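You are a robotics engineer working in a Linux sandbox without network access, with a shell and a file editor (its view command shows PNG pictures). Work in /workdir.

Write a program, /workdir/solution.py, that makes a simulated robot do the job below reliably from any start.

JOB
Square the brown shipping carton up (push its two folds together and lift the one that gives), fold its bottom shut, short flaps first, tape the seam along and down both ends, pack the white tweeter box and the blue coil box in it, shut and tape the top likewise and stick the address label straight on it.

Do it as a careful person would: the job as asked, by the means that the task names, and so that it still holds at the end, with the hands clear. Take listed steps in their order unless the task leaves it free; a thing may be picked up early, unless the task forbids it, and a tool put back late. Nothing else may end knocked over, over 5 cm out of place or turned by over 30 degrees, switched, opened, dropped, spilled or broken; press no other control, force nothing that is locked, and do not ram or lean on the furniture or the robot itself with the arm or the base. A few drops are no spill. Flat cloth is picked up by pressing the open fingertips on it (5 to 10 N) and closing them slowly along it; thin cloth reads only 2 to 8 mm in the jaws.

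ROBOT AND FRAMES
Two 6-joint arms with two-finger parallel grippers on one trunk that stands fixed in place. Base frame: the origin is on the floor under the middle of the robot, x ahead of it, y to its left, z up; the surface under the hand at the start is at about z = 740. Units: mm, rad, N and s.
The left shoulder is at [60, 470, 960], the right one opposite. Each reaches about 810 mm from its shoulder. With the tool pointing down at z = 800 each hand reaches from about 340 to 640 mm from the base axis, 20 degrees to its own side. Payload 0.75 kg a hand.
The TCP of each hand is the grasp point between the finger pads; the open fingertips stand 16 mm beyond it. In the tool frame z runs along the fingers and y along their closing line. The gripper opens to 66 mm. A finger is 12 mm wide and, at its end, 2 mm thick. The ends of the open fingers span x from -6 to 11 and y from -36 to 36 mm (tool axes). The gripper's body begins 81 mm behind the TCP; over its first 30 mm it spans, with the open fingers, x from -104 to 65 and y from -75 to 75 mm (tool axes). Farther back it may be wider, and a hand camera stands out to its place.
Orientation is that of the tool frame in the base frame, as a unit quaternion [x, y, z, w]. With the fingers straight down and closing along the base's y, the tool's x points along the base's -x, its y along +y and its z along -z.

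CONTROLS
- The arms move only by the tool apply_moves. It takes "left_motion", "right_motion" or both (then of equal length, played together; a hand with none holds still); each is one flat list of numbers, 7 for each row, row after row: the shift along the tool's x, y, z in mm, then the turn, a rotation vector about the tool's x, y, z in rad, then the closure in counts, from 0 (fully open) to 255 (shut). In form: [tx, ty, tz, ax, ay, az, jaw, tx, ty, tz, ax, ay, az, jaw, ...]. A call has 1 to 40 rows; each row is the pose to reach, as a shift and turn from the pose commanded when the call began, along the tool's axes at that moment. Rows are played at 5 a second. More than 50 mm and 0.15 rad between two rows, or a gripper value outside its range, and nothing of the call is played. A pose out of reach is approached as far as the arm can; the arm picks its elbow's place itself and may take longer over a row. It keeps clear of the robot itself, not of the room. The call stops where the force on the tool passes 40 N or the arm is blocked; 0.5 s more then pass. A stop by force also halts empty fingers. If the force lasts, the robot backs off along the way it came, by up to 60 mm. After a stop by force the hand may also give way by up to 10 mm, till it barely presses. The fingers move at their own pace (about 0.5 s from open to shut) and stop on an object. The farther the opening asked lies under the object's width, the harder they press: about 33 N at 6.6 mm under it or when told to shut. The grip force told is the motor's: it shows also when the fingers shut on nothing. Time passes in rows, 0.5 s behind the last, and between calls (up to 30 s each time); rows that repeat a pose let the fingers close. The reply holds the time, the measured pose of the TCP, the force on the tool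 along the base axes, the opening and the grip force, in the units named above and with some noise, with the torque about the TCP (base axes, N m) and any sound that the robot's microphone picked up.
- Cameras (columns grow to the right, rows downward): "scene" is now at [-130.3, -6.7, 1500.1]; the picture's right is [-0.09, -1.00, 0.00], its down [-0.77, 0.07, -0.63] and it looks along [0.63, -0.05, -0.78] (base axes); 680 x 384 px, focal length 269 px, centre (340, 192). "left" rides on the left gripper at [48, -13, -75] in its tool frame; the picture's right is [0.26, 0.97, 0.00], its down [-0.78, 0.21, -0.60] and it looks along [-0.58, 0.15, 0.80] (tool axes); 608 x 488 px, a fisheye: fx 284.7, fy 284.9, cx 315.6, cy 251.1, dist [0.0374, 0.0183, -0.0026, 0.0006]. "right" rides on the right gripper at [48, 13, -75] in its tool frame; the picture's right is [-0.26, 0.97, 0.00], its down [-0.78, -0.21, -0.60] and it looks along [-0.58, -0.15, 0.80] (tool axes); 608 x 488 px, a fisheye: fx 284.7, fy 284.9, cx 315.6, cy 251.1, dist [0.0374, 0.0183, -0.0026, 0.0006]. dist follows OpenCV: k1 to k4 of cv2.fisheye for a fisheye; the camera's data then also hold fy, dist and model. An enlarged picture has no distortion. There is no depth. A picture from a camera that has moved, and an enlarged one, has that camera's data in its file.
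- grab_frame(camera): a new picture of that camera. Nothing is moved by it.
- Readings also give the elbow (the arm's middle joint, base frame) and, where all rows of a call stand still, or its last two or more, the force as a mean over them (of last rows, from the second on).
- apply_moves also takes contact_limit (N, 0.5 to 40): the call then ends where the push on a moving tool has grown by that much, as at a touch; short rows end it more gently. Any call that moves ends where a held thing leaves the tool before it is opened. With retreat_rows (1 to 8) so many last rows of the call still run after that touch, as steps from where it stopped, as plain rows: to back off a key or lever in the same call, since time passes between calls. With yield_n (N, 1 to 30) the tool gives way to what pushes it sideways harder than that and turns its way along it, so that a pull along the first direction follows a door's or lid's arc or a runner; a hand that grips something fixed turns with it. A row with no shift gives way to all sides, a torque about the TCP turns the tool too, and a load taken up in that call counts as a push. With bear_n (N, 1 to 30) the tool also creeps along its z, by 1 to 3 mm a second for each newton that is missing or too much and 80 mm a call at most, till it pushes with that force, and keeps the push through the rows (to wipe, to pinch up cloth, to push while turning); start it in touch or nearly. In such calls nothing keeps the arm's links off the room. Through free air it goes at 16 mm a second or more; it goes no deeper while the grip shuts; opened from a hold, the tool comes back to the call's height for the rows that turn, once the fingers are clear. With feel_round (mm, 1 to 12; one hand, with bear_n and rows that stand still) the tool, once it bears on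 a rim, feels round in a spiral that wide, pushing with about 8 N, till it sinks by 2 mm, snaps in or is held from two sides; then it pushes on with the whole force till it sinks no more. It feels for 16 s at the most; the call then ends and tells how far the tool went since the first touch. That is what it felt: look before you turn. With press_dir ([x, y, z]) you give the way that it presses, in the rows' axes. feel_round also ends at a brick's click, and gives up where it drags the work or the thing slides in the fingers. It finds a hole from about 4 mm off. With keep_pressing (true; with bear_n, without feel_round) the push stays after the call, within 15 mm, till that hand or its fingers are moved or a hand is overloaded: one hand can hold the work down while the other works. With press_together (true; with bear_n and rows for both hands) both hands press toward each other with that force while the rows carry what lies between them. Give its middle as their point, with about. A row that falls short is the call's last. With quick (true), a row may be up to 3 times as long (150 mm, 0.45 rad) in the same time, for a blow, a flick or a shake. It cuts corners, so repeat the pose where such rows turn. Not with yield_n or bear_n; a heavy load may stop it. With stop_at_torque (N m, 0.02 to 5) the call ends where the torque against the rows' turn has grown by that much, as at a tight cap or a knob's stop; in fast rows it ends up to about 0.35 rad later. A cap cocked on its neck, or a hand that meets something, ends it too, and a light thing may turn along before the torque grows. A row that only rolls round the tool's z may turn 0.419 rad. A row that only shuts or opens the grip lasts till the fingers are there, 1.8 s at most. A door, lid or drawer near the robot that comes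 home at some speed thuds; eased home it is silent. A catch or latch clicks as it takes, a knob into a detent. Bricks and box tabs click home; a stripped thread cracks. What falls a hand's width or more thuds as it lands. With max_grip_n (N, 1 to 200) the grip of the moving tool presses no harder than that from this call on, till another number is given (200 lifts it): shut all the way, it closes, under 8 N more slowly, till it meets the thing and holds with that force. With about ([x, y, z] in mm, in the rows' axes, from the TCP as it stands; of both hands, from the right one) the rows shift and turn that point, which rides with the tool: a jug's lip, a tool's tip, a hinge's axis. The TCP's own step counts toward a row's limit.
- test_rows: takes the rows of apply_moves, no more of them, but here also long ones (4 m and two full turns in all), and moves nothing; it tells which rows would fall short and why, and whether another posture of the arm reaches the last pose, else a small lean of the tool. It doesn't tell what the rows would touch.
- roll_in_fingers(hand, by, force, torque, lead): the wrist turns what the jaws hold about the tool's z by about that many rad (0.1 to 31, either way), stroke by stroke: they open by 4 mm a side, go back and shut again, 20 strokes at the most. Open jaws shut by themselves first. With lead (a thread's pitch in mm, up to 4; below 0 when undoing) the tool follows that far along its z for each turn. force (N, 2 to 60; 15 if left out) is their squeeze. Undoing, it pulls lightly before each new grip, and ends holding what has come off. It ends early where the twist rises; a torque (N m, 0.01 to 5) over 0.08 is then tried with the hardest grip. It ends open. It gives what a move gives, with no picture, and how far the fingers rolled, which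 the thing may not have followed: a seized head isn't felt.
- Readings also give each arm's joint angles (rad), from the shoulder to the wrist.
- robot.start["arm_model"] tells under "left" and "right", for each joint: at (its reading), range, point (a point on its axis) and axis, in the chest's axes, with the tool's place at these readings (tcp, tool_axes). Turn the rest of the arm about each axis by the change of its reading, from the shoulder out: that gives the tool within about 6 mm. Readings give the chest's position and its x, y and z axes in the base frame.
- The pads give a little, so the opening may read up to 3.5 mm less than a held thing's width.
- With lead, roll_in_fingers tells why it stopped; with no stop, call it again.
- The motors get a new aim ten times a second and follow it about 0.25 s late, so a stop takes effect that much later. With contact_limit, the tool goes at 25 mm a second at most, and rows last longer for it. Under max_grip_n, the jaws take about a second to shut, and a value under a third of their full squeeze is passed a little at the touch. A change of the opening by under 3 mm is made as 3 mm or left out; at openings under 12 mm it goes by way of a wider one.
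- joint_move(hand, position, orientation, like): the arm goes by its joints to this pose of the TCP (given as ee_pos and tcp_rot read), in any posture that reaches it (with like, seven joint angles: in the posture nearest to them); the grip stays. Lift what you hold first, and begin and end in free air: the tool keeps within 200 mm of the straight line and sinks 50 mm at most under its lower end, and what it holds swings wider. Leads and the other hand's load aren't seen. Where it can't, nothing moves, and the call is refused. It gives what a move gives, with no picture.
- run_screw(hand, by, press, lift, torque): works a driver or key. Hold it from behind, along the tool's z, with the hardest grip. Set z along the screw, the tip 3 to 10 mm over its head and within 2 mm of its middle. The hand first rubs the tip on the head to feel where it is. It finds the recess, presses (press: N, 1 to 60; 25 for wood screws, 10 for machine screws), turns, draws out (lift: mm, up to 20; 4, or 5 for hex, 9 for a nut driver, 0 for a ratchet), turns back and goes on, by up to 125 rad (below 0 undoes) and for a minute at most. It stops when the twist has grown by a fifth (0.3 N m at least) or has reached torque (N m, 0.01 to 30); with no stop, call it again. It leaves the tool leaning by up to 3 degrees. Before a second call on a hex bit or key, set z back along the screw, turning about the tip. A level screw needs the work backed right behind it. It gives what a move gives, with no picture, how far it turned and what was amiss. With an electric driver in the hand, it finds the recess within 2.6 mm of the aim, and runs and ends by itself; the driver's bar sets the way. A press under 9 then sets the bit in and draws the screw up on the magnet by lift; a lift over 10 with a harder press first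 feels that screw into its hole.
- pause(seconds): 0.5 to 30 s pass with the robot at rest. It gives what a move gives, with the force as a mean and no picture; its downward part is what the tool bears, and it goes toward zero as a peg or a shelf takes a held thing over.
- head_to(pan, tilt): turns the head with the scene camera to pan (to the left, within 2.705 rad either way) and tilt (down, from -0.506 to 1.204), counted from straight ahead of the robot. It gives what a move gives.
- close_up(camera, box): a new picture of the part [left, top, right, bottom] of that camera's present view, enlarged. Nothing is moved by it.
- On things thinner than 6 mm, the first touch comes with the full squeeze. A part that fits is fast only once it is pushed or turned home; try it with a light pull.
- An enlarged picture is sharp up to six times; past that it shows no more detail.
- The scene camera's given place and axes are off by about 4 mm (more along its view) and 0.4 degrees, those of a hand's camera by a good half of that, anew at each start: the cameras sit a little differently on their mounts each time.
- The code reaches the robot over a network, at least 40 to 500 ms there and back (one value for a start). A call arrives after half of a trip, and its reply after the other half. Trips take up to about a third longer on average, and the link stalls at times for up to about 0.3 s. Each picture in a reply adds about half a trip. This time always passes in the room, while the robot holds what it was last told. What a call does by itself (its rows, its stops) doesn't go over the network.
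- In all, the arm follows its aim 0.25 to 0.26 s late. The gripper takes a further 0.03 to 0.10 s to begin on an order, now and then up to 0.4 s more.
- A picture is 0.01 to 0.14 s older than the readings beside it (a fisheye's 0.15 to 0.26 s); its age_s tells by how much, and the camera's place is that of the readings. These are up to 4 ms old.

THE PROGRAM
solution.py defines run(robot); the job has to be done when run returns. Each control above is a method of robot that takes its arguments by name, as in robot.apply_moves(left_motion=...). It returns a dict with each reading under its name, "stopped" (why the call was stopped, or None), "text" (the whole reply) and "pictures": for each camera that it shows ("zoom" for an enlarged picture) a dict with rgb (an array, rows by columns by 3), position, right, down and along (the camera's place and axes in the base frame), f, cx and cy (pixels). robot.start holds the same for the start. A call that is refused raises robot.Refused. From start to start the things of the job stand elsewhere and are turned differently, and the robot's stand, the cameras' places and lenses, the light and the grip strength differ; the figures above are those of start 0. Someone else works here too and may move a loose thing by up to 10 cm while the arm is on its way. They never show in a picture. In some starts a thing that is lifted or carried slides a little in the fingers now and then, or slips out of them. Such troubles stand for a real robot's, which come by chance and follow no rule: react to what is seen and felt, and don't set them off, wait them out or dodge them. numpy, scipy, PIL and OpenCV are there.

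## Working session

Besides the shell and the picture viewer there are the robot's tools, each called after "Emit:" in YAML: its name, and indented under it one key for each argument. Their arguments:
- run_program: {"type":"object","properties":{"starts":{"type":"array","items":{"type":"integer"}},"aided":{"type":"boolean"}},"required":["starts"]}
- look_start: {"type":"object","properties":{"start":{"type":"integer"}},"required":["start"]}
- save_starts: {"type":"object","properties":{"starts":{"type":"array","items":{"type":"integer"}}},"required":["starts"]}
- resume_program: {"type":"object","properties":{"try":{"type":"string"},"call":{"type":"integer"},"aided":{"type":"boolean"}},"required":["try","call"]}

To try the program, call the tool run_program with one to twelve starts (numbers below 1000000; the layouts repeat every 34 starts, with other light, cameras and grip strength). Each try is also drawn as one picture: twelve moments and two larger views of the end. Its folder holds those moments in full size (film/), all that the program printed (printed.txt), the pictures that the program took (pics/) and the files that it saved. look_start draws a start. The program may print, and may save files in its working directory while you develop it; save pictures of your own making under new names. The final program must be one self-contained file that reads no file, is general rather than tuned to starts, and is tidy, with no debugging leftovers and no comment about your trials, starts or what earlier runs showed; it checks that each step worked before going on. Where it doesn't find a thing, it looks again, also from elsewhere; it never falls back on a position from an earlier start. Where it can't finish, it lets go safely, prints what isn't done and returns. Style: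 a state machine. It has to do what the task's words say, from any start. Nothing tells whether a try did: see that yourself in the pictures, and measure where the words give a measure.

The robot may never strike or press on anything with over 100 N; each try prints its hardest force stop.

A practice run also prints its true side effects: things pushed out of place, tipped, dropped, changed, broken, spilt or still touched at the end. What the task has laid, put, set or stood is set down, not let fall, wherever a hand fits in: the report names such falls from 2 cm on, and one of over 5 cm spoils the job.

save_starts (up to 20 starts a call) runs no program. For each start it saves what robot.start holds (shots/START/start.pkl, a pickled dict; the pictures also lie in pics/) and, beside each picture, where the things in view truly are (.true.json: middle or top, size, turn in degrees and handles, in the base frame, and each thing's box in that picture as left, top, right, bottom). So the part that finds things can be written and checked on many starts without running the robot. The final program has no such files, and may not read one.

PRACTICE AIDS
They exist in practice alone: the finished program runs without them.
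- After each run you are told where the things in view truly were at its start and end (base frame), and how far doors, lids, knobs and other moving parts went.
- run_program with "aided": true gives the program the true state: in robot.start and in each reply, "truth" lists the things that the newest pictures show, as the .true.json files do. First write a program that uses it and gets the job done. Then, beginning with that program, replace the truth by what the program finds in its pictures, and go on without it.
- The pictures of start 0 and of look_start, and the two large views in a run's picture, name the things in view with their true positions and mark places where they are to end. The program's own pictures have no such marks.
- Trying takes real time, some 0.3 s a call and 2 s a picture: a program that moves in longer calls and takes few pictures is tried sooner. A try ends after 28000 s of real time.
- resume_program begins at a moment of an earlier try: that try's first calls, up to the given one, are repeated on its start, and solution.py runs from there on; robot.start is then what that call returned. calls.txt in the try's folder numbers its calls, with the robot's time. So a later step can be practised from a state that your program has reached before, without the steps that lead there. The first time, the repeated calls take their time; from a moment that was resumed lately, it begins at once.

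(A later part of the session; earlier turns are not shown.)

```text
start 211: the program ran to its end; ended at 2141 s after 876 calls; force stops 0; side effects: none; picture: runs/129_start211/film.png
truly, at the start (base frame, mm): brown shipping carton middle [397.0, -307.0, 742.0], turned -58.0 degrees; white tweeter box middle [357.0, -45.0, 769.0], turned 101.0 degrees; brown shipping carton inside top [359.0, -330.0, 818.0], turned -58.0 degrees; blue coil box middle [337.0, 43.0, 765.0], turned 105.0 degrees; address label middle [509.0, 70.0, 815.0], turned -110.0 degrees; orange parts tray middle [347.0, -1.0, 746.0], turned 103.0 degrees; brown shipping carton left bottom flap middle [306.0, -321.0, 748.0], turned to 0.0 degrees (shut 90.0, open 0.0); brown shipping carton front bottom flap middle [321.0, -353.0, 742.0], turned to 0.0 degrees (shut 90.0, open 0.0); brown shipping carton left wall middle [378.0, -277.0, 748.0], turned to 2.0 degrees (shut 90.0, open 0.0); brown shipping carton back bottom flap middle [399.0, -481.0, 751.0], turned to 0.0 degrees (shut 90.0, open 0.0); label feeder middle [534.0, 61.0, 777.0], turned -110.0 degrees; brown shipping carton left top flap middle [451.0, -232.0, 748.0], turned to 0.0 degrees (shut 90.0, open 0.0); brown shipping carton front top flap middle [472.0, -260.0, 742.0], turned to 0.0 degrees (shut 90.0, open 0.0); brown shipping carton back wall middle [475.0, -435.0, 751.0], turned to 178.0 degrees (shut 90.0, open 0.0); brown shipping carton back top flap middle [551.0, -388.0, 751.0], turned to 0.0 degrees (shut 90.0, open 0.0)
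truly, at the end (base frame, mm): brown shipping carton middle [426.0, -222.0, 792.0], turned -91.0 degrees; address label middle [324.0, -213.0, 845.0], turned 178.0 degrees; red tape gun middle [463.0, -680.0, 769.0], turned 17.0 degrees; orange parts tray middle [354.0, 1.0, 746.0], turned 101.0 degrees; label feeder middle [534.0, 61.0, 777.0], turned -110.0 degrees; brown shipping carton left wall middle [351.0, -108.0, 792.0], turned to 90.2 degrees (shut 90.0, open 0.0); lid middle [-130.0, -730.0, 973.0], turned 90.0 degrees; brown shipping carton left top flap middle [350.0, -146.0, 839.0], turned to 90.0 degrees (shut 90.0, open 0.0)
truly, parts that move: brown shipping carton left bottom flap turns from 90 (shut) to 0 (open) degrees: 0 at the start, 0 to 160 on the way, 89.7 at the end; brown shipping carton front bottom flap turns from 90 (shut) to 0 (open) degrees: 0 at the start, 0 to 90.4 on the way, 90 at the end; brown shipping carton left wall turns from 90 (shut) to 0 (open) degrees: 2 at the start, 2 to 135 on the way, 90.2 at the end; brown shipping carton back bottom flap turns from 90 (shut) to 0 (open) degrees: 0 at the start, -31.4 to 90.3 on the way, 90 at the end; brown shipping carton left top flap turns from 90 (shut) to 0 (open) degrees: 0 at the start, 0 to 157.6 on the way, 90 at the end; brown shipping carton front top flap turns from 90 (shut) to 0 (open) degrees: 0 at the start, -1.3 to 90.3 on the way, 90.1 at the end; brown shipping carton back wall turns from 90 (shut) to 0 (open) degrees: 178 at the start, 45 to 178 on the way, 89.8 at the end; brown shipping carton back top flap turns from 90 (shut) to 0 (open) degrees: 0 at the start, -30.5 to 90.3 on the way, 90.3 at the end
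survey 0 | make_room 61 | lay_out 89 | push_open 127 | raise_fold 158 | overbend 160 | stand_up 183 | fold_short 210 | fold_long 224 | hold_flaps 245 | take_gun 269 | tape 282 | check_tape 304 | hold_flaps 307 | take_gun 383 | tape 396 | check_tape 418 | lay_over 421 | stand_up2 447 | pack2 474 | pack2 510 | fold_short2 528 | fold_long2 589 | hold_flaps2 606 | take_gun2 630 | tape2 643 | check_tape2 665 | hold_flaps2 668 | take_gun2 750 | tape2 763 | check_tape2 785 | take_label2 788 | lay_label2 803 | press_label2 831 | tidy_up2 860 | The job is done.
calls 876

start 212: the program ran to its end; ended at 1819 s after 857 calls; force stops 0; side effects: none; picture: runs/129_start212/film.png
truly, at the start (base frame, mm): brown shipping carton middle [475.0, -317.0, 742.0], turned -77.0 degrees; white tweeter box middle [393.0, -10.0, 769.0], turned 169.0 degrees; brown shipping carton inside top [431.0, -327.0, 818.0], turned -77.0 degrees; blue coil box middle [304.0, 4.0, 765.0], turned 173.0 degrees; address label middle [513.0, 36.0, 815.0], turned -88.0 degrees; orange parts tray middle [348.0, -3.0, 746.0], turned 171.0 degrees; brown shipping carton left bottom flap middle [384.0, -302.0, 748.0], turned to 0.0 degrees (shut 90.0, open 0.0); brown shipping carton front bottom flap middle [388.0, -337.0, 742.0], turned to 0.0 degrees (shut 90.0, open 0.0); label feeder middle [539.0, 36.0, 777.0], turned -88.0 degrees; brown shipping carton back bottom flap middle [422.0, -483.0, 751.0], turned to 0.0 degrees (shut 90.0, open 0.0); brown shipping carton left wall middle [467.0, -283.0, 748.0], turned to 2.0 degrees (shut 90.0, open 0.0); brown shipping carton back wall middle [508.0, -463.0, 751.0], turned to 178.0 degrees (shut 90.0, open 0.0);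 brown shipping carton left top flap middle [549.0, -263.0, 748.0], turned to 0.0 degrees (shut 90.0, open 0.0); brown shipping carton front top flap middle [561.0, -297.0, 742.0], turned to 0.0 degrees (shut 90.0, open 0.0); brown shipping carton back top flap middle [595.0, -443.0, 751.0], turned to 0.0 degrees (shut 90.0, open 0.0); red tape gun middle [459.0, -668.0, 769.0], turned 6.0 degrees
truly, at the end (base frame, mm): brown shipping carton middle [424.0, -196.0, 792.0], turned -96.0 degrees; address label middle [323.0, -186.0, 845.0], turned 174.0 degrees; red tape gun middle [460.0, -665.0, 769.0], turned 7.0 degrees; orange parts tray middle [352.0, 0.0, 746.0], turned 172.0 degrees; brown shipping carton left wall middle [359.0, -77.0, 792.0], turned to 89.5 degrees (shut 90.0, open 0.0); brown shipping carton left top flap middle [355.0, -115.0, 839.0], turned to 89.9 degrees (shut 90.0, open 0.0); lid middle [-130.0, -730.0, 973.0], turned 90.0 degrees; label feeder middle [539.0, 36.0, 777.0], turned -88.0 degrees
truly, parts that move: brown shipping carton left bottom flap turns from 90 (shut) to 0 (open) degrees: 0 at the start, 0 to 161 on the way, 89.7 at the end; brown shipping carton front bottom flap turns from 90 (shut) to 0 (open) degrees: 0 at the start, 0 to 90.3 on the way, 90 at the end; brown shipping carton back bottom flap turns from 90 (shut) to 0 (open) degrees: 0 at the start, -30.7 to 90.3 on the way, 90 at the end; brown shipping carton left wall turns from 90 (shut) to 0 (open) degrees: 2 at the start, 2 to 135 on the way, 89.5 at the end; brown shipping carton back wall turns from 90 (shut) to 0 (open) degrees: 178 at the start, 45 to 178 on the way, 90.5 at the end; brown shipping carton left top flap turns from 90 (shut) to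 0 (open) degrees: 0 at the start, 0 to 159.1 on the way, 89.9 at the end; brown shipping carton front top flap turns from 90 (shut) to 0 (open) degrees: 0 at the start, -1.9 to 90.3 on the way, 90 at the end; brown shipping carton back top flap turns from 90 (shut) to 0 (open) degrees: 0 at the start, -31.4 to 90.3 on the way, 90.2 at the end
survey 0 | make_room 61 | lay_out 87 | push_open 102 | push_open: the folds were missed
find_carton 145 | take_fold 152 | lay_out 152 | push_open 153 | raise_fold 185 | overbend 187 | stand_up 211 | fold_short 237 | fold_long 251 | hold_flaps 268 | take_gun 289 | tape 302 | check_tape 324 | hold_flaps 327 | take_gun 407 | tape 420 | check_tape 442 | lay_over 445 | stand_up2 471 | pack2 500 | pack2 518 | fold_short2 536 | fold_long2 573 | hold_flaps2 591 | take_gun2 616 | tape2 629 | check_tape2 651 | hold_flaps2 654 | take_gun2 729 | tape2 742 | check_tape2 764 | take_label2 767 | lay_label2 780 | press_label2 805 | tidy_up2 835 | The job is done.
calls 857

start 214: the program ran to its end; ended at 1977 s after 862 calls; force stops 0; side effects: none; picture: runs/129_start214/film.png
truly, at the start (base frame, mm): white tweeter box middle [372.0, -56.0, 769.0], turned 95.0 degrees; brown shipping carton inside top [391.0, -248.0, 818.0], turned -114.0 degrees; blue coil box middle [361.0, 33.0, 765.0], turned 99.0 degrees; address label middle [508.0, 36.0, 815.0], turned -100.0 degrees; brown shipping carton back bottom flap middle [290.0, -367.0, 751.0], turned to 0.0 degrees (shut 90.0, open 0.0); brown shipping carton back wall middle [372.0, -403.0, 751.0], turned to 178.0 degrees (shut 90.0, open 0.0); brown shipping carton front bottom flap middle [351.0, -230.0, 742.0], turned to 0.0 degrees (shut 90.0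, open 0.0); orange parts tray middle [366.0, -11.0, 746.0], turned 97.0 degrees; brown shipping carton left bottom flap middle [368.0, -200.0, 748.0], turned to 0.0 degrees (shut 90.0, open 0.0); brown shipping carton left wall middle [446.0, -234.0, 748.0], turned to 2.0 degrees (shut 90.0, open 0.0); brown shipping carton back top flap middle [453.0, -439.0, 751.0], turned to 0.0 degrees (shut 90.0, open 0.0); brown shipping carton front top flap middle [513.0, -302.0, 742.0], turned to 0.0 degrees (shut 90.0, open 0.0); brown shipping carton left top flap middle [524.0, -268.0, 748.0], turned to 0.0 degrees (shut 90.0, open 0.0); label feeder middle [533.0, 31.0, 777.0], turned -100.0 degrees; red tape gun middle [461.0, -651.0, 769.0], turned 21.0 degrees; carton leaflet middle [753.0, -289.0, 873.0], turned -91.0 degrees
truly, at the end (base frame, mm): brown shipping carton middle [430.0, -226.0, 792.0], turned -91.0 degrees; address label middle [332.0, -225.0, 845.0], turned 178.0 degrees; red tape gun middle [464.0, -650.0, 769.0], turned 20.0 degrees; orange parts tray middle [367.0, -11.0, 746.0], turned 94.0 degrees; lid middle [-130.0, -730.0, 973.0], turned 90.0 degrees; brown shipping carton left wall middle [356.0, -113.0, 792.0], turned to 89.1 degrees (shut 90.0, open 0.0); label feeder middle [534.0, 31.0, 777.0], turned -100.0 degrees; brown shipping carton left top flap middle [356.0, -151.0, 839.0], turned to 89.9 degrees (shut 90.0, open 0.0)
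truly, parts that move: brown shipping carton back bottom flap turns from 90 (shut) to 0 (open) degrees: 0 at the start, -28.8 to 90.3 on the way, 90 at the end; brown shipping carton back wall turns from 90 (shut) to 0 (open) degrees: 178 at the start, 45 to 178 on the way, 90.9 at the end; brown shipping carton front bottom flap turns from 90 (shut) to 0 (open) degrees: 0 at the start, 0 to 90.3 on the way, 90 at the end; brown shipping carton left bottom flap turns from 90 (shut) to 0 (open) degrees: 0 at the start, 0 to 159.5 on the way, 89.7 at the end; brown shipping carton left wall turns from 90 (shut) to 0 (open) degrees: 2 at the start, 2 to 135 on the way, 89.1 at the end; brown shipping carton back top flap turns from 90 (shut) to 0 (open) degrees: 0 at the start, -30.1 to 90.3 on the way, 90.2 at the end; brown shipping carton front top flap turns from 90 (shut) to 0 (open) degrees: 0 at the start, -0.5 to 90.3 on the way, 90.1 at the end; brown shipping carton left top flap turns from 90 (shut) to 0 (open) degrees: 0 at the start, 0 to 157.6 on the way, 89.9 at the end
survey 0 | make_room 66 | lay_out 91 | push_open 114 | raise_fold 148 | overbend 150 | stand_up 172 | fold_short 199 | fold_long 215 | hold_flaps 232 | take_gun 254 | tape 267 | check_tape 289 | hold_flaps 292 | take_gun 374 | tape 384 | check_tape 406 | lay_over 409 | stand_up2 432 | pack2 460 | pack: the tray's rim was missed
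pack2 477 | pack2 512 | fold_short2 530 | fold_long2 586 | hold_flaps2 602 | take_gun2 627 | tape2 640 | check_tape2 662 | hold_flaps2 665 | take_gun2 742 | tape2 755 | check_tape2 777 | take_label2 780 | lay_label2 795 | press_label2 819 | tidy_up2 848 | The job is done.
calls 862

start 215: the program ran to its end; ended at 2076 s after 929 calls; force stops 0; side effects: none; picture: runs/129_start215/film.png
truly, at the start (base frame, mm): white tweeter box middle [424.0, -78.0, 769.0], turned -170.0 degrees; brown shipping carton inside top [382.0, -333.0, 818.0], turned -98.0 degrees; blue coil box middle [336.0, -97.0, 765.0], turned -166.0 degrees; address label middle [556.0, -23.0, 815.0], turned -85.0 degrees; orange parts tray middle [380.0, -88.0, 746.0], turned -168.0 degrees; brown shipping carton front bottom flap middle [338.0, -327.0, 742.0], turned to 0.0 degrees (shut 90.0, open 0.0); brown shipping carton left bottom flap middle [346.0, -292.0, 748.0], turned to 0.0 degrees (shut 90.0, open 0.0); brown shipping carton back bottom flap middle [317.0, -475.0, 751.0], turned to 0.0 degrees (shut 90.0, open 0.0); brown shipping carton left wall middle [431.0, -304.0, 748.0], turned to 2.0 degrees (shut 90.0, open 0.0); brown shipping carton back wall middle [405.0, -487.0, 751.0], turned to 178.0 degrees (shut 90.0, open 0.0); label feeder middle [582.0, -21.0, 777.0], turned -85.0 degrees; brown shipping carton left top flap middle [515.0, -315.0, 748.0], turned to 0.0 degrees (shut 90.0, open 0.0); brown shipping carton front top flap middle [514.0, -351.0, 742.0], turned to 0.0 degrees (shut 90.0, open 0.0); brown shipping carton back top flap middle [494.0, -499.0, 751.0], turned to 0.0 degrees (shut 90.0, open 0.0)
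truly, at the end (base frame, mm): brown shipping carton middle [442.0, -260.0, 792.0], turned -78.0 degrees; address label middle [344.0, -281.0, 845.0], turned -166.0 degrees; lid middle [-80.0, -780.0, 973.0], turned 90.0 degrees; red tape gun middle [532.0, -714.0, 769.0], turned 23.0 degrees; spray can middle [-80.0, -780.0, 889.0], turned 90.0 degrees
truly, parts that move: brown shipping carton front bottom flap turns from 90 (shut) to 0 (open) degrees: 0 at the start, 0 to 90.3 on the way, 90 at the end; brown shipping carton left bottom flap turns from 90 (shut) to 0 (open) degrees: 0 at the start, 0 to 162.2 on the way, 89.7 at the end; brown shipping carton back bottom flap turns from 90 (shut) to 0 (open) degrees: 0 at the start, -29.2 to 90.3 on the way, 90 at the end; brown shipping carton left wall turns from 90 (shut) to 0 (open) degrees: 2 at the start, 2 to 135 on the way, 89.3 at the end; brown shipping carton back wall turns from 90 (shut) to 0 (open) degrees: 178 at the start, 45 to 178 on the way, 90.7 at the end; brown shipping carton left top flap turns from 90 (shut) to 0 (open) degrees: 0 at the start, -2.1 to 156.2 on the way, 90 at the end; brown shipping carton front top flap turns from 90 (shut) to 0 (open) degrees: 0 at the start, -2 to 90.4 on the way, 90 at the end; brown shipping carton back top flap turns from 90 (shut) to 0 (open) degrees: 0 at the start, -27.8 to 90.3 on the way, 90.3 at the end
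survey 0 | make_room 61 | make_room: the left hand has lost what it held
make_room 83 | lay_out 110 | push_open 155 | raise_fold 189 | overbend 191 | stand_up 207 | fold_short 234 | fold_long 250 | hold_flaps 269 | take_gun 294 | tape 306 | check_tape 328 | hold_flaps 331 | take_gun 410 | tape 423 | check_tape 445 | lay_over 448 | stand_up2 472 | pack2 501 | pack: the white is out of reach
pack2 523 | pack2 567 | fold_short2 582 | fold_long2 619 | hold_flaps2 639 | take_gun2 664 | tape2 677 | check_tape2 699 | hold_flaps2 702 | take_gun2 780 | tape2 793 | check_tape2 815 | take_label2 818 | lay_label2 856 | press_label2 881 | tidy_up2 909 | The job is done.
calls 929

start 216: the program ran to its end; ended at 2440 s after 961 calls; force stops 0; side effects: none; picture: runs/129_start216/film.png
truly, at the start (base frame, mm): white tweeter box middle [329.0, -28.0, 769.0], turned 88.0 degrees; brown shipping carton inside top [424.0, -372.0, 818.0], turned 85.0 degrees; blue coil box middle [328.0, 62.0, 765.0], turned 92.0 degrees; address label middle [465.0, 41.0, 815.0], turned -83.0 degrees; orange parts tray middle [328.0, 17.0, 746.0], turned 90.0 degrees; brown shipping carton right top flap middle [309.0, -177.0, 744.0], turned to -0.0 degrees (shut 90.0, open 0.0); brown shipping carton back top flap middle [303.0, -212.0, 751.0], turned to 0.0 degrees (shut 90.0, open 0.0); brown shipping carton right wall middle [394.0, -184.0, 744.0], turned to 2.0 degrees (shut 90.0, open 0.0); label feeder middle [491.0, 44.0, 777.0], turned -83.0 degrees; brown shipping carton back wall middle [391.0, -219.0, 751.0], turned to 178.0 degrees (shut 90.0, open 0.0); brown shipping carton left wall middle [376.0, -404.0, 748.0], turned to 2.0 degrees (shut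 90.0, open 0.0); brown shipping carton left top flap middle [292.0, -397.0, 748.0], turned to 0.0 degrees (shut 90.0, open 0.0); brown shipping carton back bottom flap middle [480.0, -226.0, 751.0], turned to 0.0 degrees (shut 90.0, open 0.0); brown shipping carton left bottom flap middle [461.0, -410.0, 748.0], turned to 0.0 degrees (shut 90.0, open 0.0); brown shipping carton front top flap middle [291.0, -361.0, 742.0], turned to 0.0 degrees (shut 90.0, open 0.0); brown shipping carton front bottom flap middle [468.0, -376.0, 742.0], turned to 0.0 degrees (shut 90.0, open 0.0)
truly, at the end (base frame, mm): brown shipping carton middle [420.0, -191.0, 792.0], turned -92.0 degrees; address label middle [318.0, -192.0, 845.0], turned 178.0 degrees; red tape gun middle [370.0, -682.0, 769.0], turned 18.0 degrees; orange parts tray middle [334.0, 21.0, 746.0], turned 87.0 degrees; brown shipping carton left wall middle [348.0, -76.0, 792.0], turned to 90.1 degrees (shut 90.0, open 0.0); label feeder middle [491.0, 44.0, 777.0], turned -83.0 degrees; brown shipping carton left top flap middle [346.0, -114.0, 839.0], turned to 90.0 degrees (shut 90.0, open 0.0)
truly, parts that move: brown shipping carton right top flap turns from 90 (shut) to 0 (open) degrees: -0 at the start, -0.1 to 159.1 on the way, 90 at the end; brown shipping carton back top flap turns from 90 (shut) to 0 (open) degrees: 0 at the start, -30.7 to 90.3 on the way, 90.3 at the end; brown shipping carton right wall turns from 90 (shut) to 0 (open) degrees: 2 at the start, 2 to 92.9 on the way, 90.1 at the end; brown shipping carton back wall turns from 90 (shut) to 0 (open) degrees: 178 at the start, 45 to 178 on the way, 89.9 at the end; brown shipping carton left wall turns from 90 (shut) to 0 (open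) degrees: 2 at the start, 2 to 135 on the way, 90.1 at the end; brown shipping carton left top flap turns from 90 (shut) to 0 (open) degrees: 0 at the start, 0 to 157.9 on the way, 90 at the end; brown shipping carton back bottom flap turns from 90 (shut) to 0 (open) degrees: 0 at the start, -30.2 to 90.3 on the way, 90 at the end; brown shipping carton left bottom flap turns from 90 (shut) to 0 (open) degrees: 0 at the start, 0 to 159.9 on the way, 89.7 at the end
survey 0 | make_room 61 | lay_out 86 | push_open 184 | raise_fold 221 | overbend 223 | stand_up 243 | fold_short 270 | fold_long 286 | hold_flaps 303 | take_gun 326 | tape 339 | check_tape 361 | hold_flaps 364 | take_gun 445 | tape 458 | check_tape 480 | lay_over 483 | stand_up2 509 | pack2 537 | pack2 575 | fold_short2 593 | fold_long2 651 | hold_flaps2 670 | take_gun2 695 | tape2 708 | check_tape2 730 | hold_flaps2 733 | take_gun2 810 | take_gun: the right hand has lost what it held
find_gun2 824 | hold_flaps2 831 | take_gun2 847 | tape2 860 | check_tape2 882 | take_label2 885 | lay_label2 898 | press_label2 924 | tidy_up2 948 | The job is done.
calls 961

start 217: the program ran to its end; ended at 1903 s after 875 calls; force stops 0; side effects: none; picture: runs/129_start217/film.png
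truly, at the start (base frame, mm): brown shipping carton middle [377.0, -223.0, 742.0], turned -97.0 degrees; white tweeter box middle [327.0, 71.0, 769.0], turned -93.0 degrees; brown shipping carton inside top [333.0, -218.0, 818.0], turned -97.0 degrees; blue coil box middle [326.0, -19.0, 765.0], turned -89.0 degrees; address label middle [490.0, -5.0, 815.0], turned -83.0 degrees; orange parts tray middle [326.0, 26.0, 746.0], turned -91.0 degrees; brown shipping carton back wall middle [360.0, -372.0, 751.0], turned to 178.0 degrees (shut 90.0, open 0.0); brown shipping carton back bottom flap middle [271.0, -361.0, 751.0], turned to 0.0 degrees (shut 90.0, open 0.0); label feeder middle [516.0, -2.0, 777.0], turned -83.0 degrees; brown shipping carton front bottom flap middle [289.0, -212.0, 742.0], turned to 0.0 degrees (shut 90.0, open 0.0); brown shipping carton left wall middle [381.0, -188.0, 748.0], turned to 2.0 degrees (shut 90.0, open 0.0); brown shipping carton back top flap middle [448.0, -382.0, 751.0], turned to 0.0 degrees (shut 90.0, open 0.0); brown shipping carton left bottom flap middle [297.0, -178.0, 748.0], turned to 0.0 degrees (shut 90.0, open 0.0); brown shipping carton front top flap middle [465.0, -233.0, 742.0], turned to 0.0 degrees (shut 90.0, open 0.0); brown shipping carton left top flap middle [465.0, -198.0, 748.0], turned to 0.0 degrees (shut 90.0, open 0.0); red tape gun middle [405.0, -640.0, 769.0], turned 1.0 degrees
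truly, at the end (base frame, mm): brown shipping carton middle [449.0, -172.0, 792.0], turned -75.0 degrees; address label middle [352.0, -196.0, 845.0], turned -165.0 degrees; red tape gun middle [407.0, -640.0, 769.0], turned 2.0 degrees; orange parts tray middle [331.0, 28.0, 746.0], turned -91.0 degrees; brown shipping carton left wall middle [346.0, -85.0, 792.0], turned to 89.3 degrees (shut 90.0, open 0.0); brown shipping carton left top flap middle [356.0, -122.0, 839.0], turned to 89.8 degrees (shut 90.0, open 0.0); lid middle [-130.0, -730.0, 973.0], turned 90.0 degrees; label feeder middle [516.0, -2.0, 777.0], turned -83.0 degrees
truly, parts that move: brown shipping carton back wall turns from 90 (shut) to 0 (open) degrees: 178 at the start, 45 to 178 on the way, 90.7 at the end; brown shipping carton back bottom flap turns from 90 (shut) to 0 (open) degrees: 0 at the start, -30.6 to 90.3 on the way, 90 at the end; brown shipping carton front bottom flap turns from 90 (shut) to 0 (open) degrees: 0 at the start, 0 to 90.3 on the way, 90 at the end; brown shipping carton left wall turns from 90 (shut) to 0 (open) degrees: 2 at the start, 2 to 135 on the way, 89.3 at the end; brown shipping carton back top flap turns from 90 (shut) to 0 (open) degrees: 0 at the start, -31.3 to 90.3 on the way, 90.1 at the end; brown shipping carton left bottom flap turns from 90 (shut) to 0 (open) degrees: 0 at the start, 0 to 161.2 on the way, 89.7 at the end; brown shipping carton front top flap turns from 90 (shut) to 0 (open) degrees: 0 at the start, -1.2 to 90.3 on the way, 90 at the end; brown shipping carton left top flap turns from 90 (shut) to 0 (open) degrees: 0 at the start, 0 to 158.5 on the way, 89.8 at the end
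survey 0 | make_room 61 | lay_out 87 | push_open 116 | raise_fold 153 | overbend 155 | stand_up 176 | fold_short 204 | fold_long 218 | hold_flaps 236 | take_gun 256 | tape 269 | check_tape 291 | hold_flaps 294 | take_gun 376 | tape 388 | check_tape 410 | lay_over 413 | stand_up2 437 | pack2 464 | pack2 499 | fold_short2 517 | fold_long2 573 | hold_flaps2 593 | take_gun2 615 | tape2 628 | check_tape2 650 | hold_flaps2 653 | take_gun2 727 | tape2 740 | check_tape2 762 | take_label2 765 | lay_label2 804 | press_label2 831 | tidy_up2 860 | The job is done.
calls 875

start 218: the program ran to its end; ended at 1796 s after 829 calls; force stops 0; side effects: none; picture: runs/129_start218/film.png
truly, at the start (base frame, mm): brown shipping carton middle [406.0, -313.0, 742.0], turned -94.0 degrees; white tweeter box middle [380.0, 17.0, 769.0], turned -167.0 degrees; brown shipping carton inside top [362.0, -310.0, 818.0], turned -94.0 degrees; blue coil box middle [292.0, -5.0, 765.0], turned -163.0 degrees; address label middle [508.0, -14.0, 815.0], turned -101.0 degrees; orange parts tray middle [336.0, 6.0, 746.0], turned -165.0 degrees; brown shipping carton back wall middle [395.0, -463.0, 751.0], turned to 178.0 degrees (shut 90.0, open 0.0); brown shipping carton back bottom flap middle [307.0, -456.0, 751.0], turned to 0.0 degrees (shut 90.0, open 0.0); brown shipping carton left wall middle [409.0, -278.0, 748.0], turned to 2.0 degrees (shut 90.0, open 0.0); brown shipping carton back top flap middle [484.0, -469.0, 751.0], turned to 0.0 degrees (shut 90.0, open 0.0); brown shipping carton front bottom flap middle [318.0, -307.0, 742.0], turned to 0.0 degrees (shut 90.0, open 0.0); brown shipping carton left bottom flap middle [324.0, -272.0, 748.0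], turned to 0.0 degrees (shut 90.0, open 0.0); brown shipping carton front top flap middle [495.0, -320.0, 742.0], turned to 0.0 degrees (shut 90.0, open 0.0); brown shipping carton left top flap middle [494.0, -285.0, 748.0], turned to 0.0 degrees (shut 90.0, open 0.0); label feeder middle [533.0, -19.0, 777.0], turned -101.0 degrees; carton leaflet middle [775.0, -351.0, 873.0], turned -103.0 degrees
truly, at the end (base frame, mm): brown shipping carton middle [424.0, -197.0, 792.0], turned -93.0 degrees; address label middle [322.0, -194.0, 845.0], turned 177.0 degrees; red tape gun middle [463.0, -742.0, 769.0], turned 9.0 degrees; orange parts tray middle [338.0, 8.0, 746.0], turned -168.0 degrees; brown shipping carton left wall middle [353.0, -81.0, 792.0], turned to 89.6 degrees (shut 90.0, open 0.0); brown shipping carton left top flap middle [352.0, -120.0, 839.0], turned to 90.0 degrees (shut 90.0, open 0.0); lid middle [-130.0, -780.0, 973.0], turned 90.0 degrees
truly, parts that move: brown shipping carton back wall turns from 90 (shut) to 0 (open) degrees: 178 at the start, 45 to 178 on the way, 90.4 at the end; brown shipping carton back bottom flap turns from 90 (shut) to 0 (open) degrees: 0 at the start, -27.3 to 90.3 on the way, 90 at the end; brown shipping carton left wall turns from 90 (shut) to 0 (open) degrees: 2 at the start, 2 to 135 on the way, 89.6 at the end; brown shipping carton back top flap turns from 90 (shut) to 0 (open) degrees: 0 at the start, -31.2 to 90.3 on the way, 90.3 at the end; brown shipping carton front bottom flap turns from 90 (shut) to 0 (open) degrees: 0 at the start, 0 to 90.3 on the way, 90 at the end; brown shipping carton left bottom flap turns from 90 (shut) to 0 (open) degrees: 0 at the start, 0 to 160.3 on the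 way, 89.7 at the end; brown shipping carton front top flap turns from 90 (shut) to 0 (open) degrees: 0 at the start, -1.9 to 90.3 on the way, 90.2 at the end; brown shipping carton left top flap turns from 90 (shut) to 0 (open) degrees: 0 at the start, 0 to 157.2 on the way, 90 at the end
survey 0 | make_room 61 | lay_out 86 | push_open 129 | raise_fold 165 | overbend 167 | stand_up 187 | fold_short 209 | fold_long 223 | hold_flaps 244 | take_gun 269 | tape 282 | check_tape 304 | hold_flaps 307 | take_gun 381 | tape 394 | check_tape 416 | lay_over 419 | stand_up2 444 | pack2 472 | pack2 492 | fold_short2 508 | fold_long2 540 | hold_flaps2 559 | take_gun2 586 | tape2 599 | check_tape2 621 | hold_flaps2 624 | take_gun2 707 | tape2 719 | check_tape2 741 | take_label2 744 | lay_label2 756 | press_label2 781 | tidy_up2 810 | The job is done.
calls 829

start 219: the program ran to its end; ended at 1908 s after 870 calls; force stops 0; side effects: none; picture: runs/129_start219/film.png
truly, at the start (base frame, mm): white tweeter box middle [335.0, -65.0, 769.0], turned 96.0 degrees; brown shipping carton inside top [411.0, -275.0, 818.0], turned -127.0 degrees; blue coil box middle [322.0, 24.0, 765.0], turned 100.0 degrees; address label middle [498.0, 46.0, 815.0], turned -63.0 degrees; orange parts tray middle [329.0, -20.0, 746.0], turned 98.0 degrees; label feeder middle [521.0, 57.0, 777.0], turned -63.0 degrees; brown shipping carton back bottom flap middle [285.0, -367.0, 751.0], turned to 0.0 degrees (shut 90.0, open 0.0); brown shipping carton back wall middle [355.0, -421.0, 751.0], turned to 178.0 degrees (shut 90.0, open 0.0); brown shipping carton front bottom flap middle [375.0, -248.0, 742.0], turned to 0.0 degrees (shut 90.0, open 0.0); brown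 shipping carton left bottom flap middle [400.0, -223.0, 748.0], turned to 0.0 degrees (shut 90.0, open 0.0); brown shipping carton left wall middle [467.0, -274.0, 748.0], turned to 2.0 degrees (shut 90.0, open 0.0); brown shipping carton back top flap middle [426.0, -475.0, 751.0], turned to 0.0 degrees (shut 90.0, open 0.0); brown shipping carton front top flap middle [517.0, -356.0, 742.0], turned to 0.0 degrees (shut 90.0, open 0.0); brown shipping carton left top flap middle [535.0, -326.0, 748.0], turned to 0.0 degrees (shut 90.0, open 0.0)
truly, at the end (base frame, mm): brown shipping carton middle [414.0, -213.0, 792.0], turned -81.0 degrees; address label middle [313.0, -231.0, 845.0], turned -171.0 degrees; red tape gun middle [423.0, -703.0, 769.0], turned 7.0 degrees; orange parts tray middle [335.0, -15.0, 746.0], turned 100.0 degrees; label feeder middle [521.0, 57.0, 777.0], turned -63.0 degrees; lid middle [-130.0, -730.0, 973.0], turned 90.0 degrees; brown shipping carton left wall middle [321.0, -116.0, 792.0], turned to 89.3 degrees (shut 90.0, open 0.0); brown shipping carton left top flap middle [327.0, -154.0, 839.0], turned to 90.0 degrees (shut 90.0, open 0.0)
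truly, parts that move: brown shipping carton back bottom flap turns from 90 (shut) to 0 (open) degrees: 0 at the start, -31.5 to 90.3 on the way, 90 at the end; brown shipping carton back wall turns from 90 (shut) to 0 (open) degrees: 178 at the start, 45 to 178 on the way, 90.7 at the end; brown shipping carton front bottom flap turns from 90 (shut) to 0 (open) degrees: 0 at the start, 0 to 90.3 on the way, 90 at the end; brown shipping carton left bottom flap turns from 90 (shut) to 0 (open) degrees: 0 at the start, 0 to 159.5 on the way, 89.7 at the end; brown shipping carton left wall turns from 90 (shut) to 0 (open) degrees: 2 at the start, 2 to 135 on the way, 89.3 at the end; brown shipping carton back top flap turns from 90 (shut) to 0 (open) degrees: 0 at the start, -31.4 to 90.3 on the way, 90.3 at the end; brown shipping carton front top flap turns from 90 (shut) to 0 (open) degrees: 0 at the start, -1.5 to 90.3 on the way, 90 at the end; brown shipping carton left top flap turns from 90 (shut) to 0 (open) degrees: 0 at the start, 0 to 157.3 on the way, 90 at the end
survey 0 | make_room 61 | lay_out 84 | push_open 125 | raise_fold 158 | overbend 160 | stand_up 181 | fold_short 207 | fold_long 221 | hold_flaps 239 | take_gun 262 | tape 275 | check_tape 297 | hold_flaps 300 | take_gun 365 | tape 378 | check_tape 400 | lay_over 403 | stand_up2 451 | pack2 477 | pack2 510 | fold_short2 528 | fold_long2 563 | hold_flaps2 582 | take_gun2 604 | tape2 617 | check_tape2 639 | hold_flaps2 642 | take_gun2 720 | tape2 733 | check_tape2 755 | take_label2 758 | lay_label2 794 | press_label2 821 | tidy_up2 850 | The job is done.
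calls 870

start 220: the program ran to its end; ended at 1872 s after 898 calls; force stops 4, the hardest at 43 N; side effects: none; picture: runs/129_start220/film.png
truly, at the start (base frame, mm): brown shipping carton middle [443.0, -236.0, 742.0], turned -79.0 degrees; white tweeter box middle [322.0, 79.0, 769.0], turned -76.0 degrees; brown shipping carton inside top [399.0, -245.0, 818.0], turned -79.0 degrees; blue coil box middle [346.0, -8.0, 765.0], turned -72.0 degrees; address label middle [494.0, 20.0, 815.0], turned -110.0 degrees; orange parts tray middle [334.0, 35.0, 746.0], turned -74.0 degrees; label feeder middle [518.0, 10.0, 777.0], turned -110.0 degrees; brown shipping carton left bottom flap middle [353.0, -218.0, 748.0], turned to 0.0 degrees (shut 90.0, open 0.0); brown shipping carton front bottom flap middle [356.0, -253.0, 742.0], turned to 0.0 degrees (shut 90.0, open 0.0); brown shipping carton left wall middle [436.0, -202.0, 748.0], turned to 2.0 degrees (shut 90.0, open 0.0); brown shipping carton back bottom flap middle [384.0, -400.0, 751.0], turned to 0.0 degrees (shut 90.0, open 0.0); brown shipping carton left top flap middle [519.0, -186.0, 748.0], turned to 0.0 degrees (shut 90.0, open 0.0); brown shipping carton back wall middle [471.0, -384.0, 751.0], turned to 178.0 degrees (shut 90.0, open 0.0); brown shipping carton front top flap middle [530.0, -219.0, 742.0], turned to 0.0 degrees (shut 90.0, open 0.0); brown shipping carton back top flap middle [559.0, -367.0, 751.0], turned to 0.0 degrees (shut 90.0, open 0.0)
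truly, at the end (base frame, mm): brown shipping carton middle [433.0, -197.0, 792.0], turned -93.0 degrees; address label middle [333.0, -187.0, 845.0], turned 178.0 degrees; red tape gun middle [447.0, -660.0, 769.0], turned -14.0 degrees; orange parts tray middle [334.0, 35.0, 746.0], turned -76.0 degrees; brown shipping carton left wall middle [361.0, -81.0, 792.0], turned to 90.9 degrees (shut 90.0, open 0.0); brown shipping carton left top flap middle [359.0, -119.0, 839.0], turned to 90.0 degrees (shut 90.0, open 0.0); lid middle [-130.0, -730.0, 973.0], turned 90.0 degrees; label feeder middle [518.0, 10.0, 777.0], turned -111.0 degrees
truly, parts that move: brown shipping carton left bottom flap turns from 90 (shut) to 0 (open) degrees: 0 at the start, 0 to 160.8 on the way, 89.7 at the end; brown shipping carton front bottom flap turns from 90 (shut) to 0 (open) degrees: 0 at the start, 0 to 90.3 on the way, 90 at the end; brown shipping carton left wall turns from 90 (shut) to 0 (open) degrees: 2 at the start, 2 to 135 on the way, 90.9 at the end; brown shipping carton back bottom flap turns from 90 (shut) to 0 (open) degrees: 0 at the start, -30.7 to 90.3 on the way, 90 at the end; brown shipping carton left top flap turns from 90 (shut) to 0 (open) degrees: 0 at the start, 0 to 158.5 on the way, 90 at the end; brown shipping carton back wall turns from 90 (shut) to 0 (open) degrees: 178 at the start, 45 to 178 on the way, 89.1 at the end; brown shipping carton front top flap turns from 90 (shut) to 0 (open) degrees: 0 at the start, -0.8 to 90.4 on the way, 90.2 at the end; brown shipping carton back top flap turns from 90 (shut) to 0 (open) degrees: 0 at the start, -31.2 to 90.3 on the way, 90.3 at the end
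survey 0 | make_room 62 | lay_out 87 | push_open 113 | raise_fold 150 | overbend 152 | stand_up 176 | fold_short 203 | fold_long 219 | hold_flaps 240 | take_gun 265 | tape 278 | check_tape 300 | hold_flaps 303 | take_gun 385 | tape 398 | check_tape 420 | lay_over 423 | stand_up2 447 | pack2 474 | pack: stopped in row 5 (left hand): the force on the tool passed its limit at 43 N (the readings are from after the stop); the commanded pose is now the measured one
pack2 490 | pack: stopped in row 3 (left hand): the force on the tool passed its limit at 40 N (the readings are from after the stop); the commanded pose is now the measured one
pack2 510 | pack2 552 | fold_short2 570 | fold_long2 612 | hold_flaps2 628 | take_gun2 651 | tape2 662 | check_tape2 684 | hold_flaps2 687 | take_gun2 771 | tape2 784 | check_tape2 806 | take_label2 809 | lay_label2 824 | press_label2 847 | tidy_up2 876 | The job is done.
calls 898
```

```bash
cd /workdir; for r in 206 215; do echo == $r; awk '/STATE make_room/{f=1} /STATE lay_out/{f=0} f' runs/129_start$r/log.txt | cut -c1-150; done; echo == 220; awk '/STATE pack2 474/{f=1} /STATE pack2 552/{f=0} f' runs/129_start220/log.txt | cut -c1-150 | head -50;  echo == 214; awk '/STATE pack2 460/{f=1} /STATE pack2 477/{f=0} f' runs/129_start214/log.txt | cut -c1-150; grep -n "def rim_plan" -A 14 src/f_plans.py; grep -n "def tray" -A 10 src/c_things.py
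```

```text
== 206
STATE make_room 61 t=0
  see 62 tray 455,45,-103 0.96/47 
  see 63 white 445,1,75 0.98/41 
  see 64 blue 466,88,79 1.00/44 
  see 65 tray 455,45,-103 0.97/56 
  m 66 l 475,130,831 lag -0,-3,1 g17 F-14,9,2
  see 68 tray 455,45,-103 0.79/77 
  m 69 l 475,132,766 lag -1,-1,1 g17 F3,-1,5
  m 70 l 474,132,765 lag -2,-1,-0 g17 F-16,12,2
  m 71 l 476,133,765 lag -0,-1,0 g17 F-16,11,2
  m 72 l 477,133,753 lag 1,-0,1 g17 F-6,5,5
  adv 79 14 l 476,133,742 lag 1,-1,4 F-17,13,10
  m 80 l 477,131,746 lag 1,-3,2 g17 F3,-3,-8
  m 81 l 479,133,747 lag 3,-1,3 g5 F8,-4,-1
  ! 82 stopped in row 11 (left hand): the held thing left the tool; the commanded pose is now the measured one
  m 82 l 475,192,746 lag 0,0,0 g0 F1,-1,0
  m 83 l 476,193,746 lag 0,0,0 g12 F-14,8,2
  m 84 l 476,202,797 lag -2,-1,-7 g12 F-3,0,-7
STATE make_room 84 t=212
  see 85 tray 450,79,-103 0.78/31 
  see 86 white 442,34,77 0.98/41 
  see 87 blue 460,124,80 1.00/44 
  see 88 tray 450,79,-103 0.84/47 
  m 89 l 473,168,826 lag 2,0,-4 g17 F-0,1,-7
  see 91 tray 450,79,-103 0.73/74 
  m 92 l 470,170,757 lag -1,2,-8 g17 F5,-2,5
  m 93 l 469,168,759 lag -2,1,-6 g17 F12,-8,-7
  m 94 l 469,169,763 lag -2,1,-2 g17 F7,-4,-8
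  m 95 l 470,168,764 lag -2,0,-1 g17 F-4,3,-6
  m 96 l 469,168,748 lag -2,-0,-4 g17 F-12,8,3
  adv 102 12 l 471,167,742 lag -1,-0,2 F-6,5,11
  m 103 l 470,167,743 lag -1,-0,-1 g17 F2,1,-7
  m 104 l 471,168,744 lag -0,0,0 g6 F9,-5,-1
  m 105 l 471,188,746 lag -0,-9,1 g5 F9,-9,-3
  m 106 l 473,193,746 lag 2,-4,1 g17 F11,-7,-6
  m 107 l 471,196,830 lag -0,-1,0 g17 F-3,0,-8
  m 108 l 240,227,1021 lag -0,-3,-3 g17 F9,-10,2
  see 109 tray 450,98,-104 0.80/41 
  see 110 white 442,54,78 0.98/41 
  see 111 blue 460,145,80 1.00/44 
== 215
STATE make_room 61 t=0
  see 62 tray 380,-88,-168 0.95/61 
  see 63 white 426,-78,-350 0.93/39 
  see 64 blue 338,-97,-166 0.95/42 
  see 65 tray 380,-88,-168 0.95/60 
  m 66 l 366,-27,834 lag -1,-3,4 g17 F-5,8,2
  see 68 tray 380,-88,-168 0.85/61 
  m 69 l 366,-26,768 lag 0,-2,3 g17 F2,-1,5
  m 70 l 366,-25,766 lag -1,-1,0 g17 F-10,17,3
  m 71 l 365,-25,765 lag -1,-1,-0 g17 F-8,12,3
  m 72 l 365,-25,752 lag -1,-1,-0 g17 F-9,13,4
  adv 78 12 l 366,-27,743 lag -0,-3,3 F-12,17,7
  m 79 l 366,-27,750 lag 0,-3,5 g17 F8,-13,-7
  m 80 l 367,-26,750 lag 1,-3,5 g4 F8,-14,-4
  ! 81 stopped in row 6 (left hand): the held thing left the tool; the commanded pose is now the measured one
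  m 81 l 365,4,745 lag 0,0,0 g0 F-4,5,-1
  m 82 l 365,5,744 lag 0,1,-1 g12 F-7,10,5
  m 83 l 361,15,792 lag -2,0,-12 g12 F11,-17,-7
STATE make_room 83 t=195
  see 84 tray 377,-84,-168 1.00/48 
  see 85 white 424,-74,-351 0.97/31 
  see 86 blue 337,-92,-165 0.95/42 
  see 87 tray 377,-84,-168 0.98/46 
  m 88 l 364,-18,818 lag 1,1,-11 g17 F-11,17,1
  see 90 tray 381,-84,-168 0.81/59 
  m 91 l 367,-20,758 lag -1,-1,-7 g17 F1,-3,5
  m 92 l 367,-16,755 lag -0,3,-10 g17 F8,-15,-5
  m 93 l 368,-16,758 lag 1,3,-7 g17 F13,-17,-8
  m 94 l 368,-21,767 lag 1,-2,2 g17 F-2,3,-8
  m 95 l 368,-22,753 lag 0,-3,1 g17 F-4,6,5
  adv 101 12 l 368,-22,744 lag 0,-3,4 F-10,16,10
  m 102 l 369,-23,749 lag 1,-4,4 g17 F9,-14,-8
  m 103 l 369,-23,749 lag 1,-4,4 g5 F11,-15,-2
  m 104 l 365,148,749 lag -3,-6,3 g5 F8,-12,0
  m 105 l 365,148,749 lag -3,-5,3 g18 F-2,2,0
  m 106 l 367,151,833 lag -1,-3,3 g18 F-2,1,-10
  m 107 l 241,231,1020 lag 1,1,-4 g18 F4,-4,-4
  see 108 tray 375,82,-169 0.80/48 
  see 109 white 421,91,-352 0.92/34 
  see 110 blue 335,74,-166 1.00/50 
== 220
STATE pack2 474 t=0
  see 475 carton 342,-292,-89,1,1,0,-13,90 0.83/159 lw=91 C 268,-290,792 y91 t90 I 344,-289,748
  see 476 tray 325,104,-256 0.66/49 
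  see 477 white 315,148,-78 1.00/42 
  see 478 blue 337,61,-74 1.00/44 
  see 479 tray 325,104,-256 0.67/49 
  m 480 l 299,189,829 lag -3,-3,-1 g17 F1,-1,5
  see 482 tray 326,104,-256 0.79/84 
  m 483 l 302,189,765 lag -1,-3,-0 g17 F4,-3,8
  m 484 l 301,189,764 lag -2,-3,-1 g17 F10,-8,-8
  m 485 l 300,191,764 lag -4,-1,-1 g17 F-2,3,-11
  m 486 l 303,188,765 lag -1,-4,-0 g17 F-0,2,-9
  m 487 l 303,186,757 lag -0,-6,5 g17 F-2,5,13
  ! 488 stopped in row 5 (left hand): the force on the tool passed its limit at 43 N (the readings are from after the 
  m 488 l 304,185,757 lag 0,0,0 g18 F-0,2,7
  m 489 l 301,186,751 lag -3,0,-5 g29 F-4,6,6
  m 490 l 299,198,802 lag -2,1,-13 g29 F6,-8,-10
STATE pack2 490 t=1055
  see 491 carton 342,-292,-89,1,1,0,-13,90 0.82/148 lw=91 rb=90 rw=91 C 268,-290,792 y91 t90 I 344,-289,748
  see 492 tray 325,104,-256 0.69/48 
  see 493 white 318,140,-76 1.00/42 
  see 494 blue 337,60,-74 1.00/44 
  see 495 tray 325,104,-256 0.70/48 
  m 496 l 301,194,817 lag -2,2,-13 g17 F-0,2,-11
  see 498 tray 327,104,-256 0.82/88 
  m 499 l 302,194,753 lag -2,2,-12 g17 F1,-2,6
  m 500 l 300,194,752 lag -4,2,-12 g17 F8,-7,-10
  m 501 l 299,196,755 lag -5,3,-10 g17 F10,-10,-9
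  m 502 l 301,194,761 lag -3,2,-4 g17 F2,-4,-12
  m 503 l 300,196,745 lag -4,4,-7 g17 F3,-2,6
  m 504 l 302,196,744 lag -3,4,-1 g16 F-5,8,29
  m 505 l 303,192,745 lag -2,-0,0 g6 F-5,5,23
  ! 506 stopped in row 4 (left hand): the force on the tool passed its limit at 40 N (the readings are from after the 
  m 506 l 305,181,745 lag 0,0,0 g6 F8,-14,-3
  ! 507 stopped in row 6 (left hand): the force on the tool passed its limit at 42 N (the readings are from after the 
  m 507 l 305,181,745 lag 0,0,0 g6 F8,-10,3
  ! 508 stopped in row 3 (left hand): the force on the tool passed its limit at 40 N (the readings are from after the 
  m 508 l 307,176,745 lag 0,0,0 g6 F9,-12,0
  m 509 l 308,178,744 lag 1,3,-1 g18 F-1,4,10
  m 510 l 303,191,795 lag -1,5,-9 g18 F8,-9,-8
STATE pack2 510 t=1081
  see 511 carton 342,-292,-89,1,1,0,-13,90 0.82/157 lw=91 rb=90 rw=91 C 268,-290,792 y91 t90 I 344,-289,748
  see 512 tray 329,88,-256 0.80/57 
  see 513 white 321,126,-76 1.00/38 
  see 514 blue 341,47,-75 1.00/44 
  see 515 tray 330,88,-256 0.80/57 
  m 516 l 306,183,819 lag -1,6,-11 g18 F0,2,-10
  see 518 tray 330,89,-256 0.83/84 
  m 519 l 307,182,756 lag -2,4,-9 g18 F3,-4,7
  m 520 l 304,181,756 lag -4,4,-9 g18 F9,-7,-9
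== 214
STATE pack2 460 t=0
  see 461 carton 341,-294,-90,-1,1,-1,-8,90 0.98/185 lw=89 C 260,-292,792 y90 t90 I 337,-293,748
  see 462 tray 367,97,276 0.72/33 
  see 463 white 372,52,274 0.89/34 
  see 464 blue 362,142,98 0.95/42 
  see 465 tray 366,97,276 0.81/39 
  m 466 l 357,185,828 lag 0,-3,-2 g17 F-2,2,2
  see 468 tray 365,97,276 0.84/76 
  m 469 l 356,184,764 lag 0,-4,-1 g17 F5,-2,6
  m 470 l 354,186,763 lag -2,-2,-2 g17 F10,-8,-5
  m 471 l 354,188,762 lag -2,0,-3 g17 F7,-8,-9
  m 472 l 359,186,767 lag 3,-2,2 g17 F-3,1,-10
  m 473 l 361,183,757 lag 5,-4,5 g17 F-2,2,7
  m 474 l 362,182,756 lag 6,-5,11 g18 F-8,9,24
  m 475 l 364,183,754 lag 8,-4,9 g0 F-7,10,14
  m 476 l 365,180,756 lag 2,-3,2 g12 F0,-0,-8
  m 477 l 362,195,812 lag 0,1,-1 g12 F6,-6,-7
18:def rim_plan(start, goal, tilt, roll):
19-    """The left hand takes the tray by its left rim and slides it to the goal."""
20-    side = 90 * round((90 - start[2]) / 90)
21-
22-    def grip(values, up, gap):
23-        out = heading(values[2] + side) * (TRAY[side % 180 // 90] / 2 - 4)
24-        return put(at(values, TABLE + up) + out, tool(values[2] + side + 180, tilt, roll), gap)
25-
26-    return {LEFT: [grip(start, 90, 17), grip(start, 25, 17), grip(start, 12, 17), grip(goal, 12, 0), grip(goal, 90, 17)]}
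27-
28-
29-def drag_plan(hand, start, goal, point, toward, tilt, roll):
30-    """Shut fingertips press on a point of the flat carton and slide it; they go on a little for what they trail."""
31-    path = [Frame(start + (goal - start) * share)(*point) for share in np.linspace(0, 1, 7)]
32-    path.append(path[-1] + (path[-1] - path[-2]) * 9 / max(norm(path[-1] - path[-2]), 2))
67:def tray(values):
68-    rim = tuple((x * (TRAY[0] / 2 - 13) + 13 * cos(a + b), y * (TRAY[1] / 2 - 13) + 13 * sin(a + b))
69-                for a, x, y in ((0, 1, 1), (90, -1, 1), (180, -1, -1), (270, 1, -1)) for b in (0, 45, 90))
70-    return placed(values, TABLE, [((0, 0, 8), prism(rim, 5), 'orange')])
71-
72-
73-def box(name, values, floor=TRAY_FLOOR):
74-    width, length, height = BOXES[name]
75-    top = (0, block(width, length, 1)) if name == 'white' else (12.3, block(43, 45, 1))
76-    return placed(values, floor, [((0, 0, height / 2 - 0.5), block(width, length, height - 1), name),
77-                                  ((0, top[0], height - 0.5), top[1], 'bright')])
```

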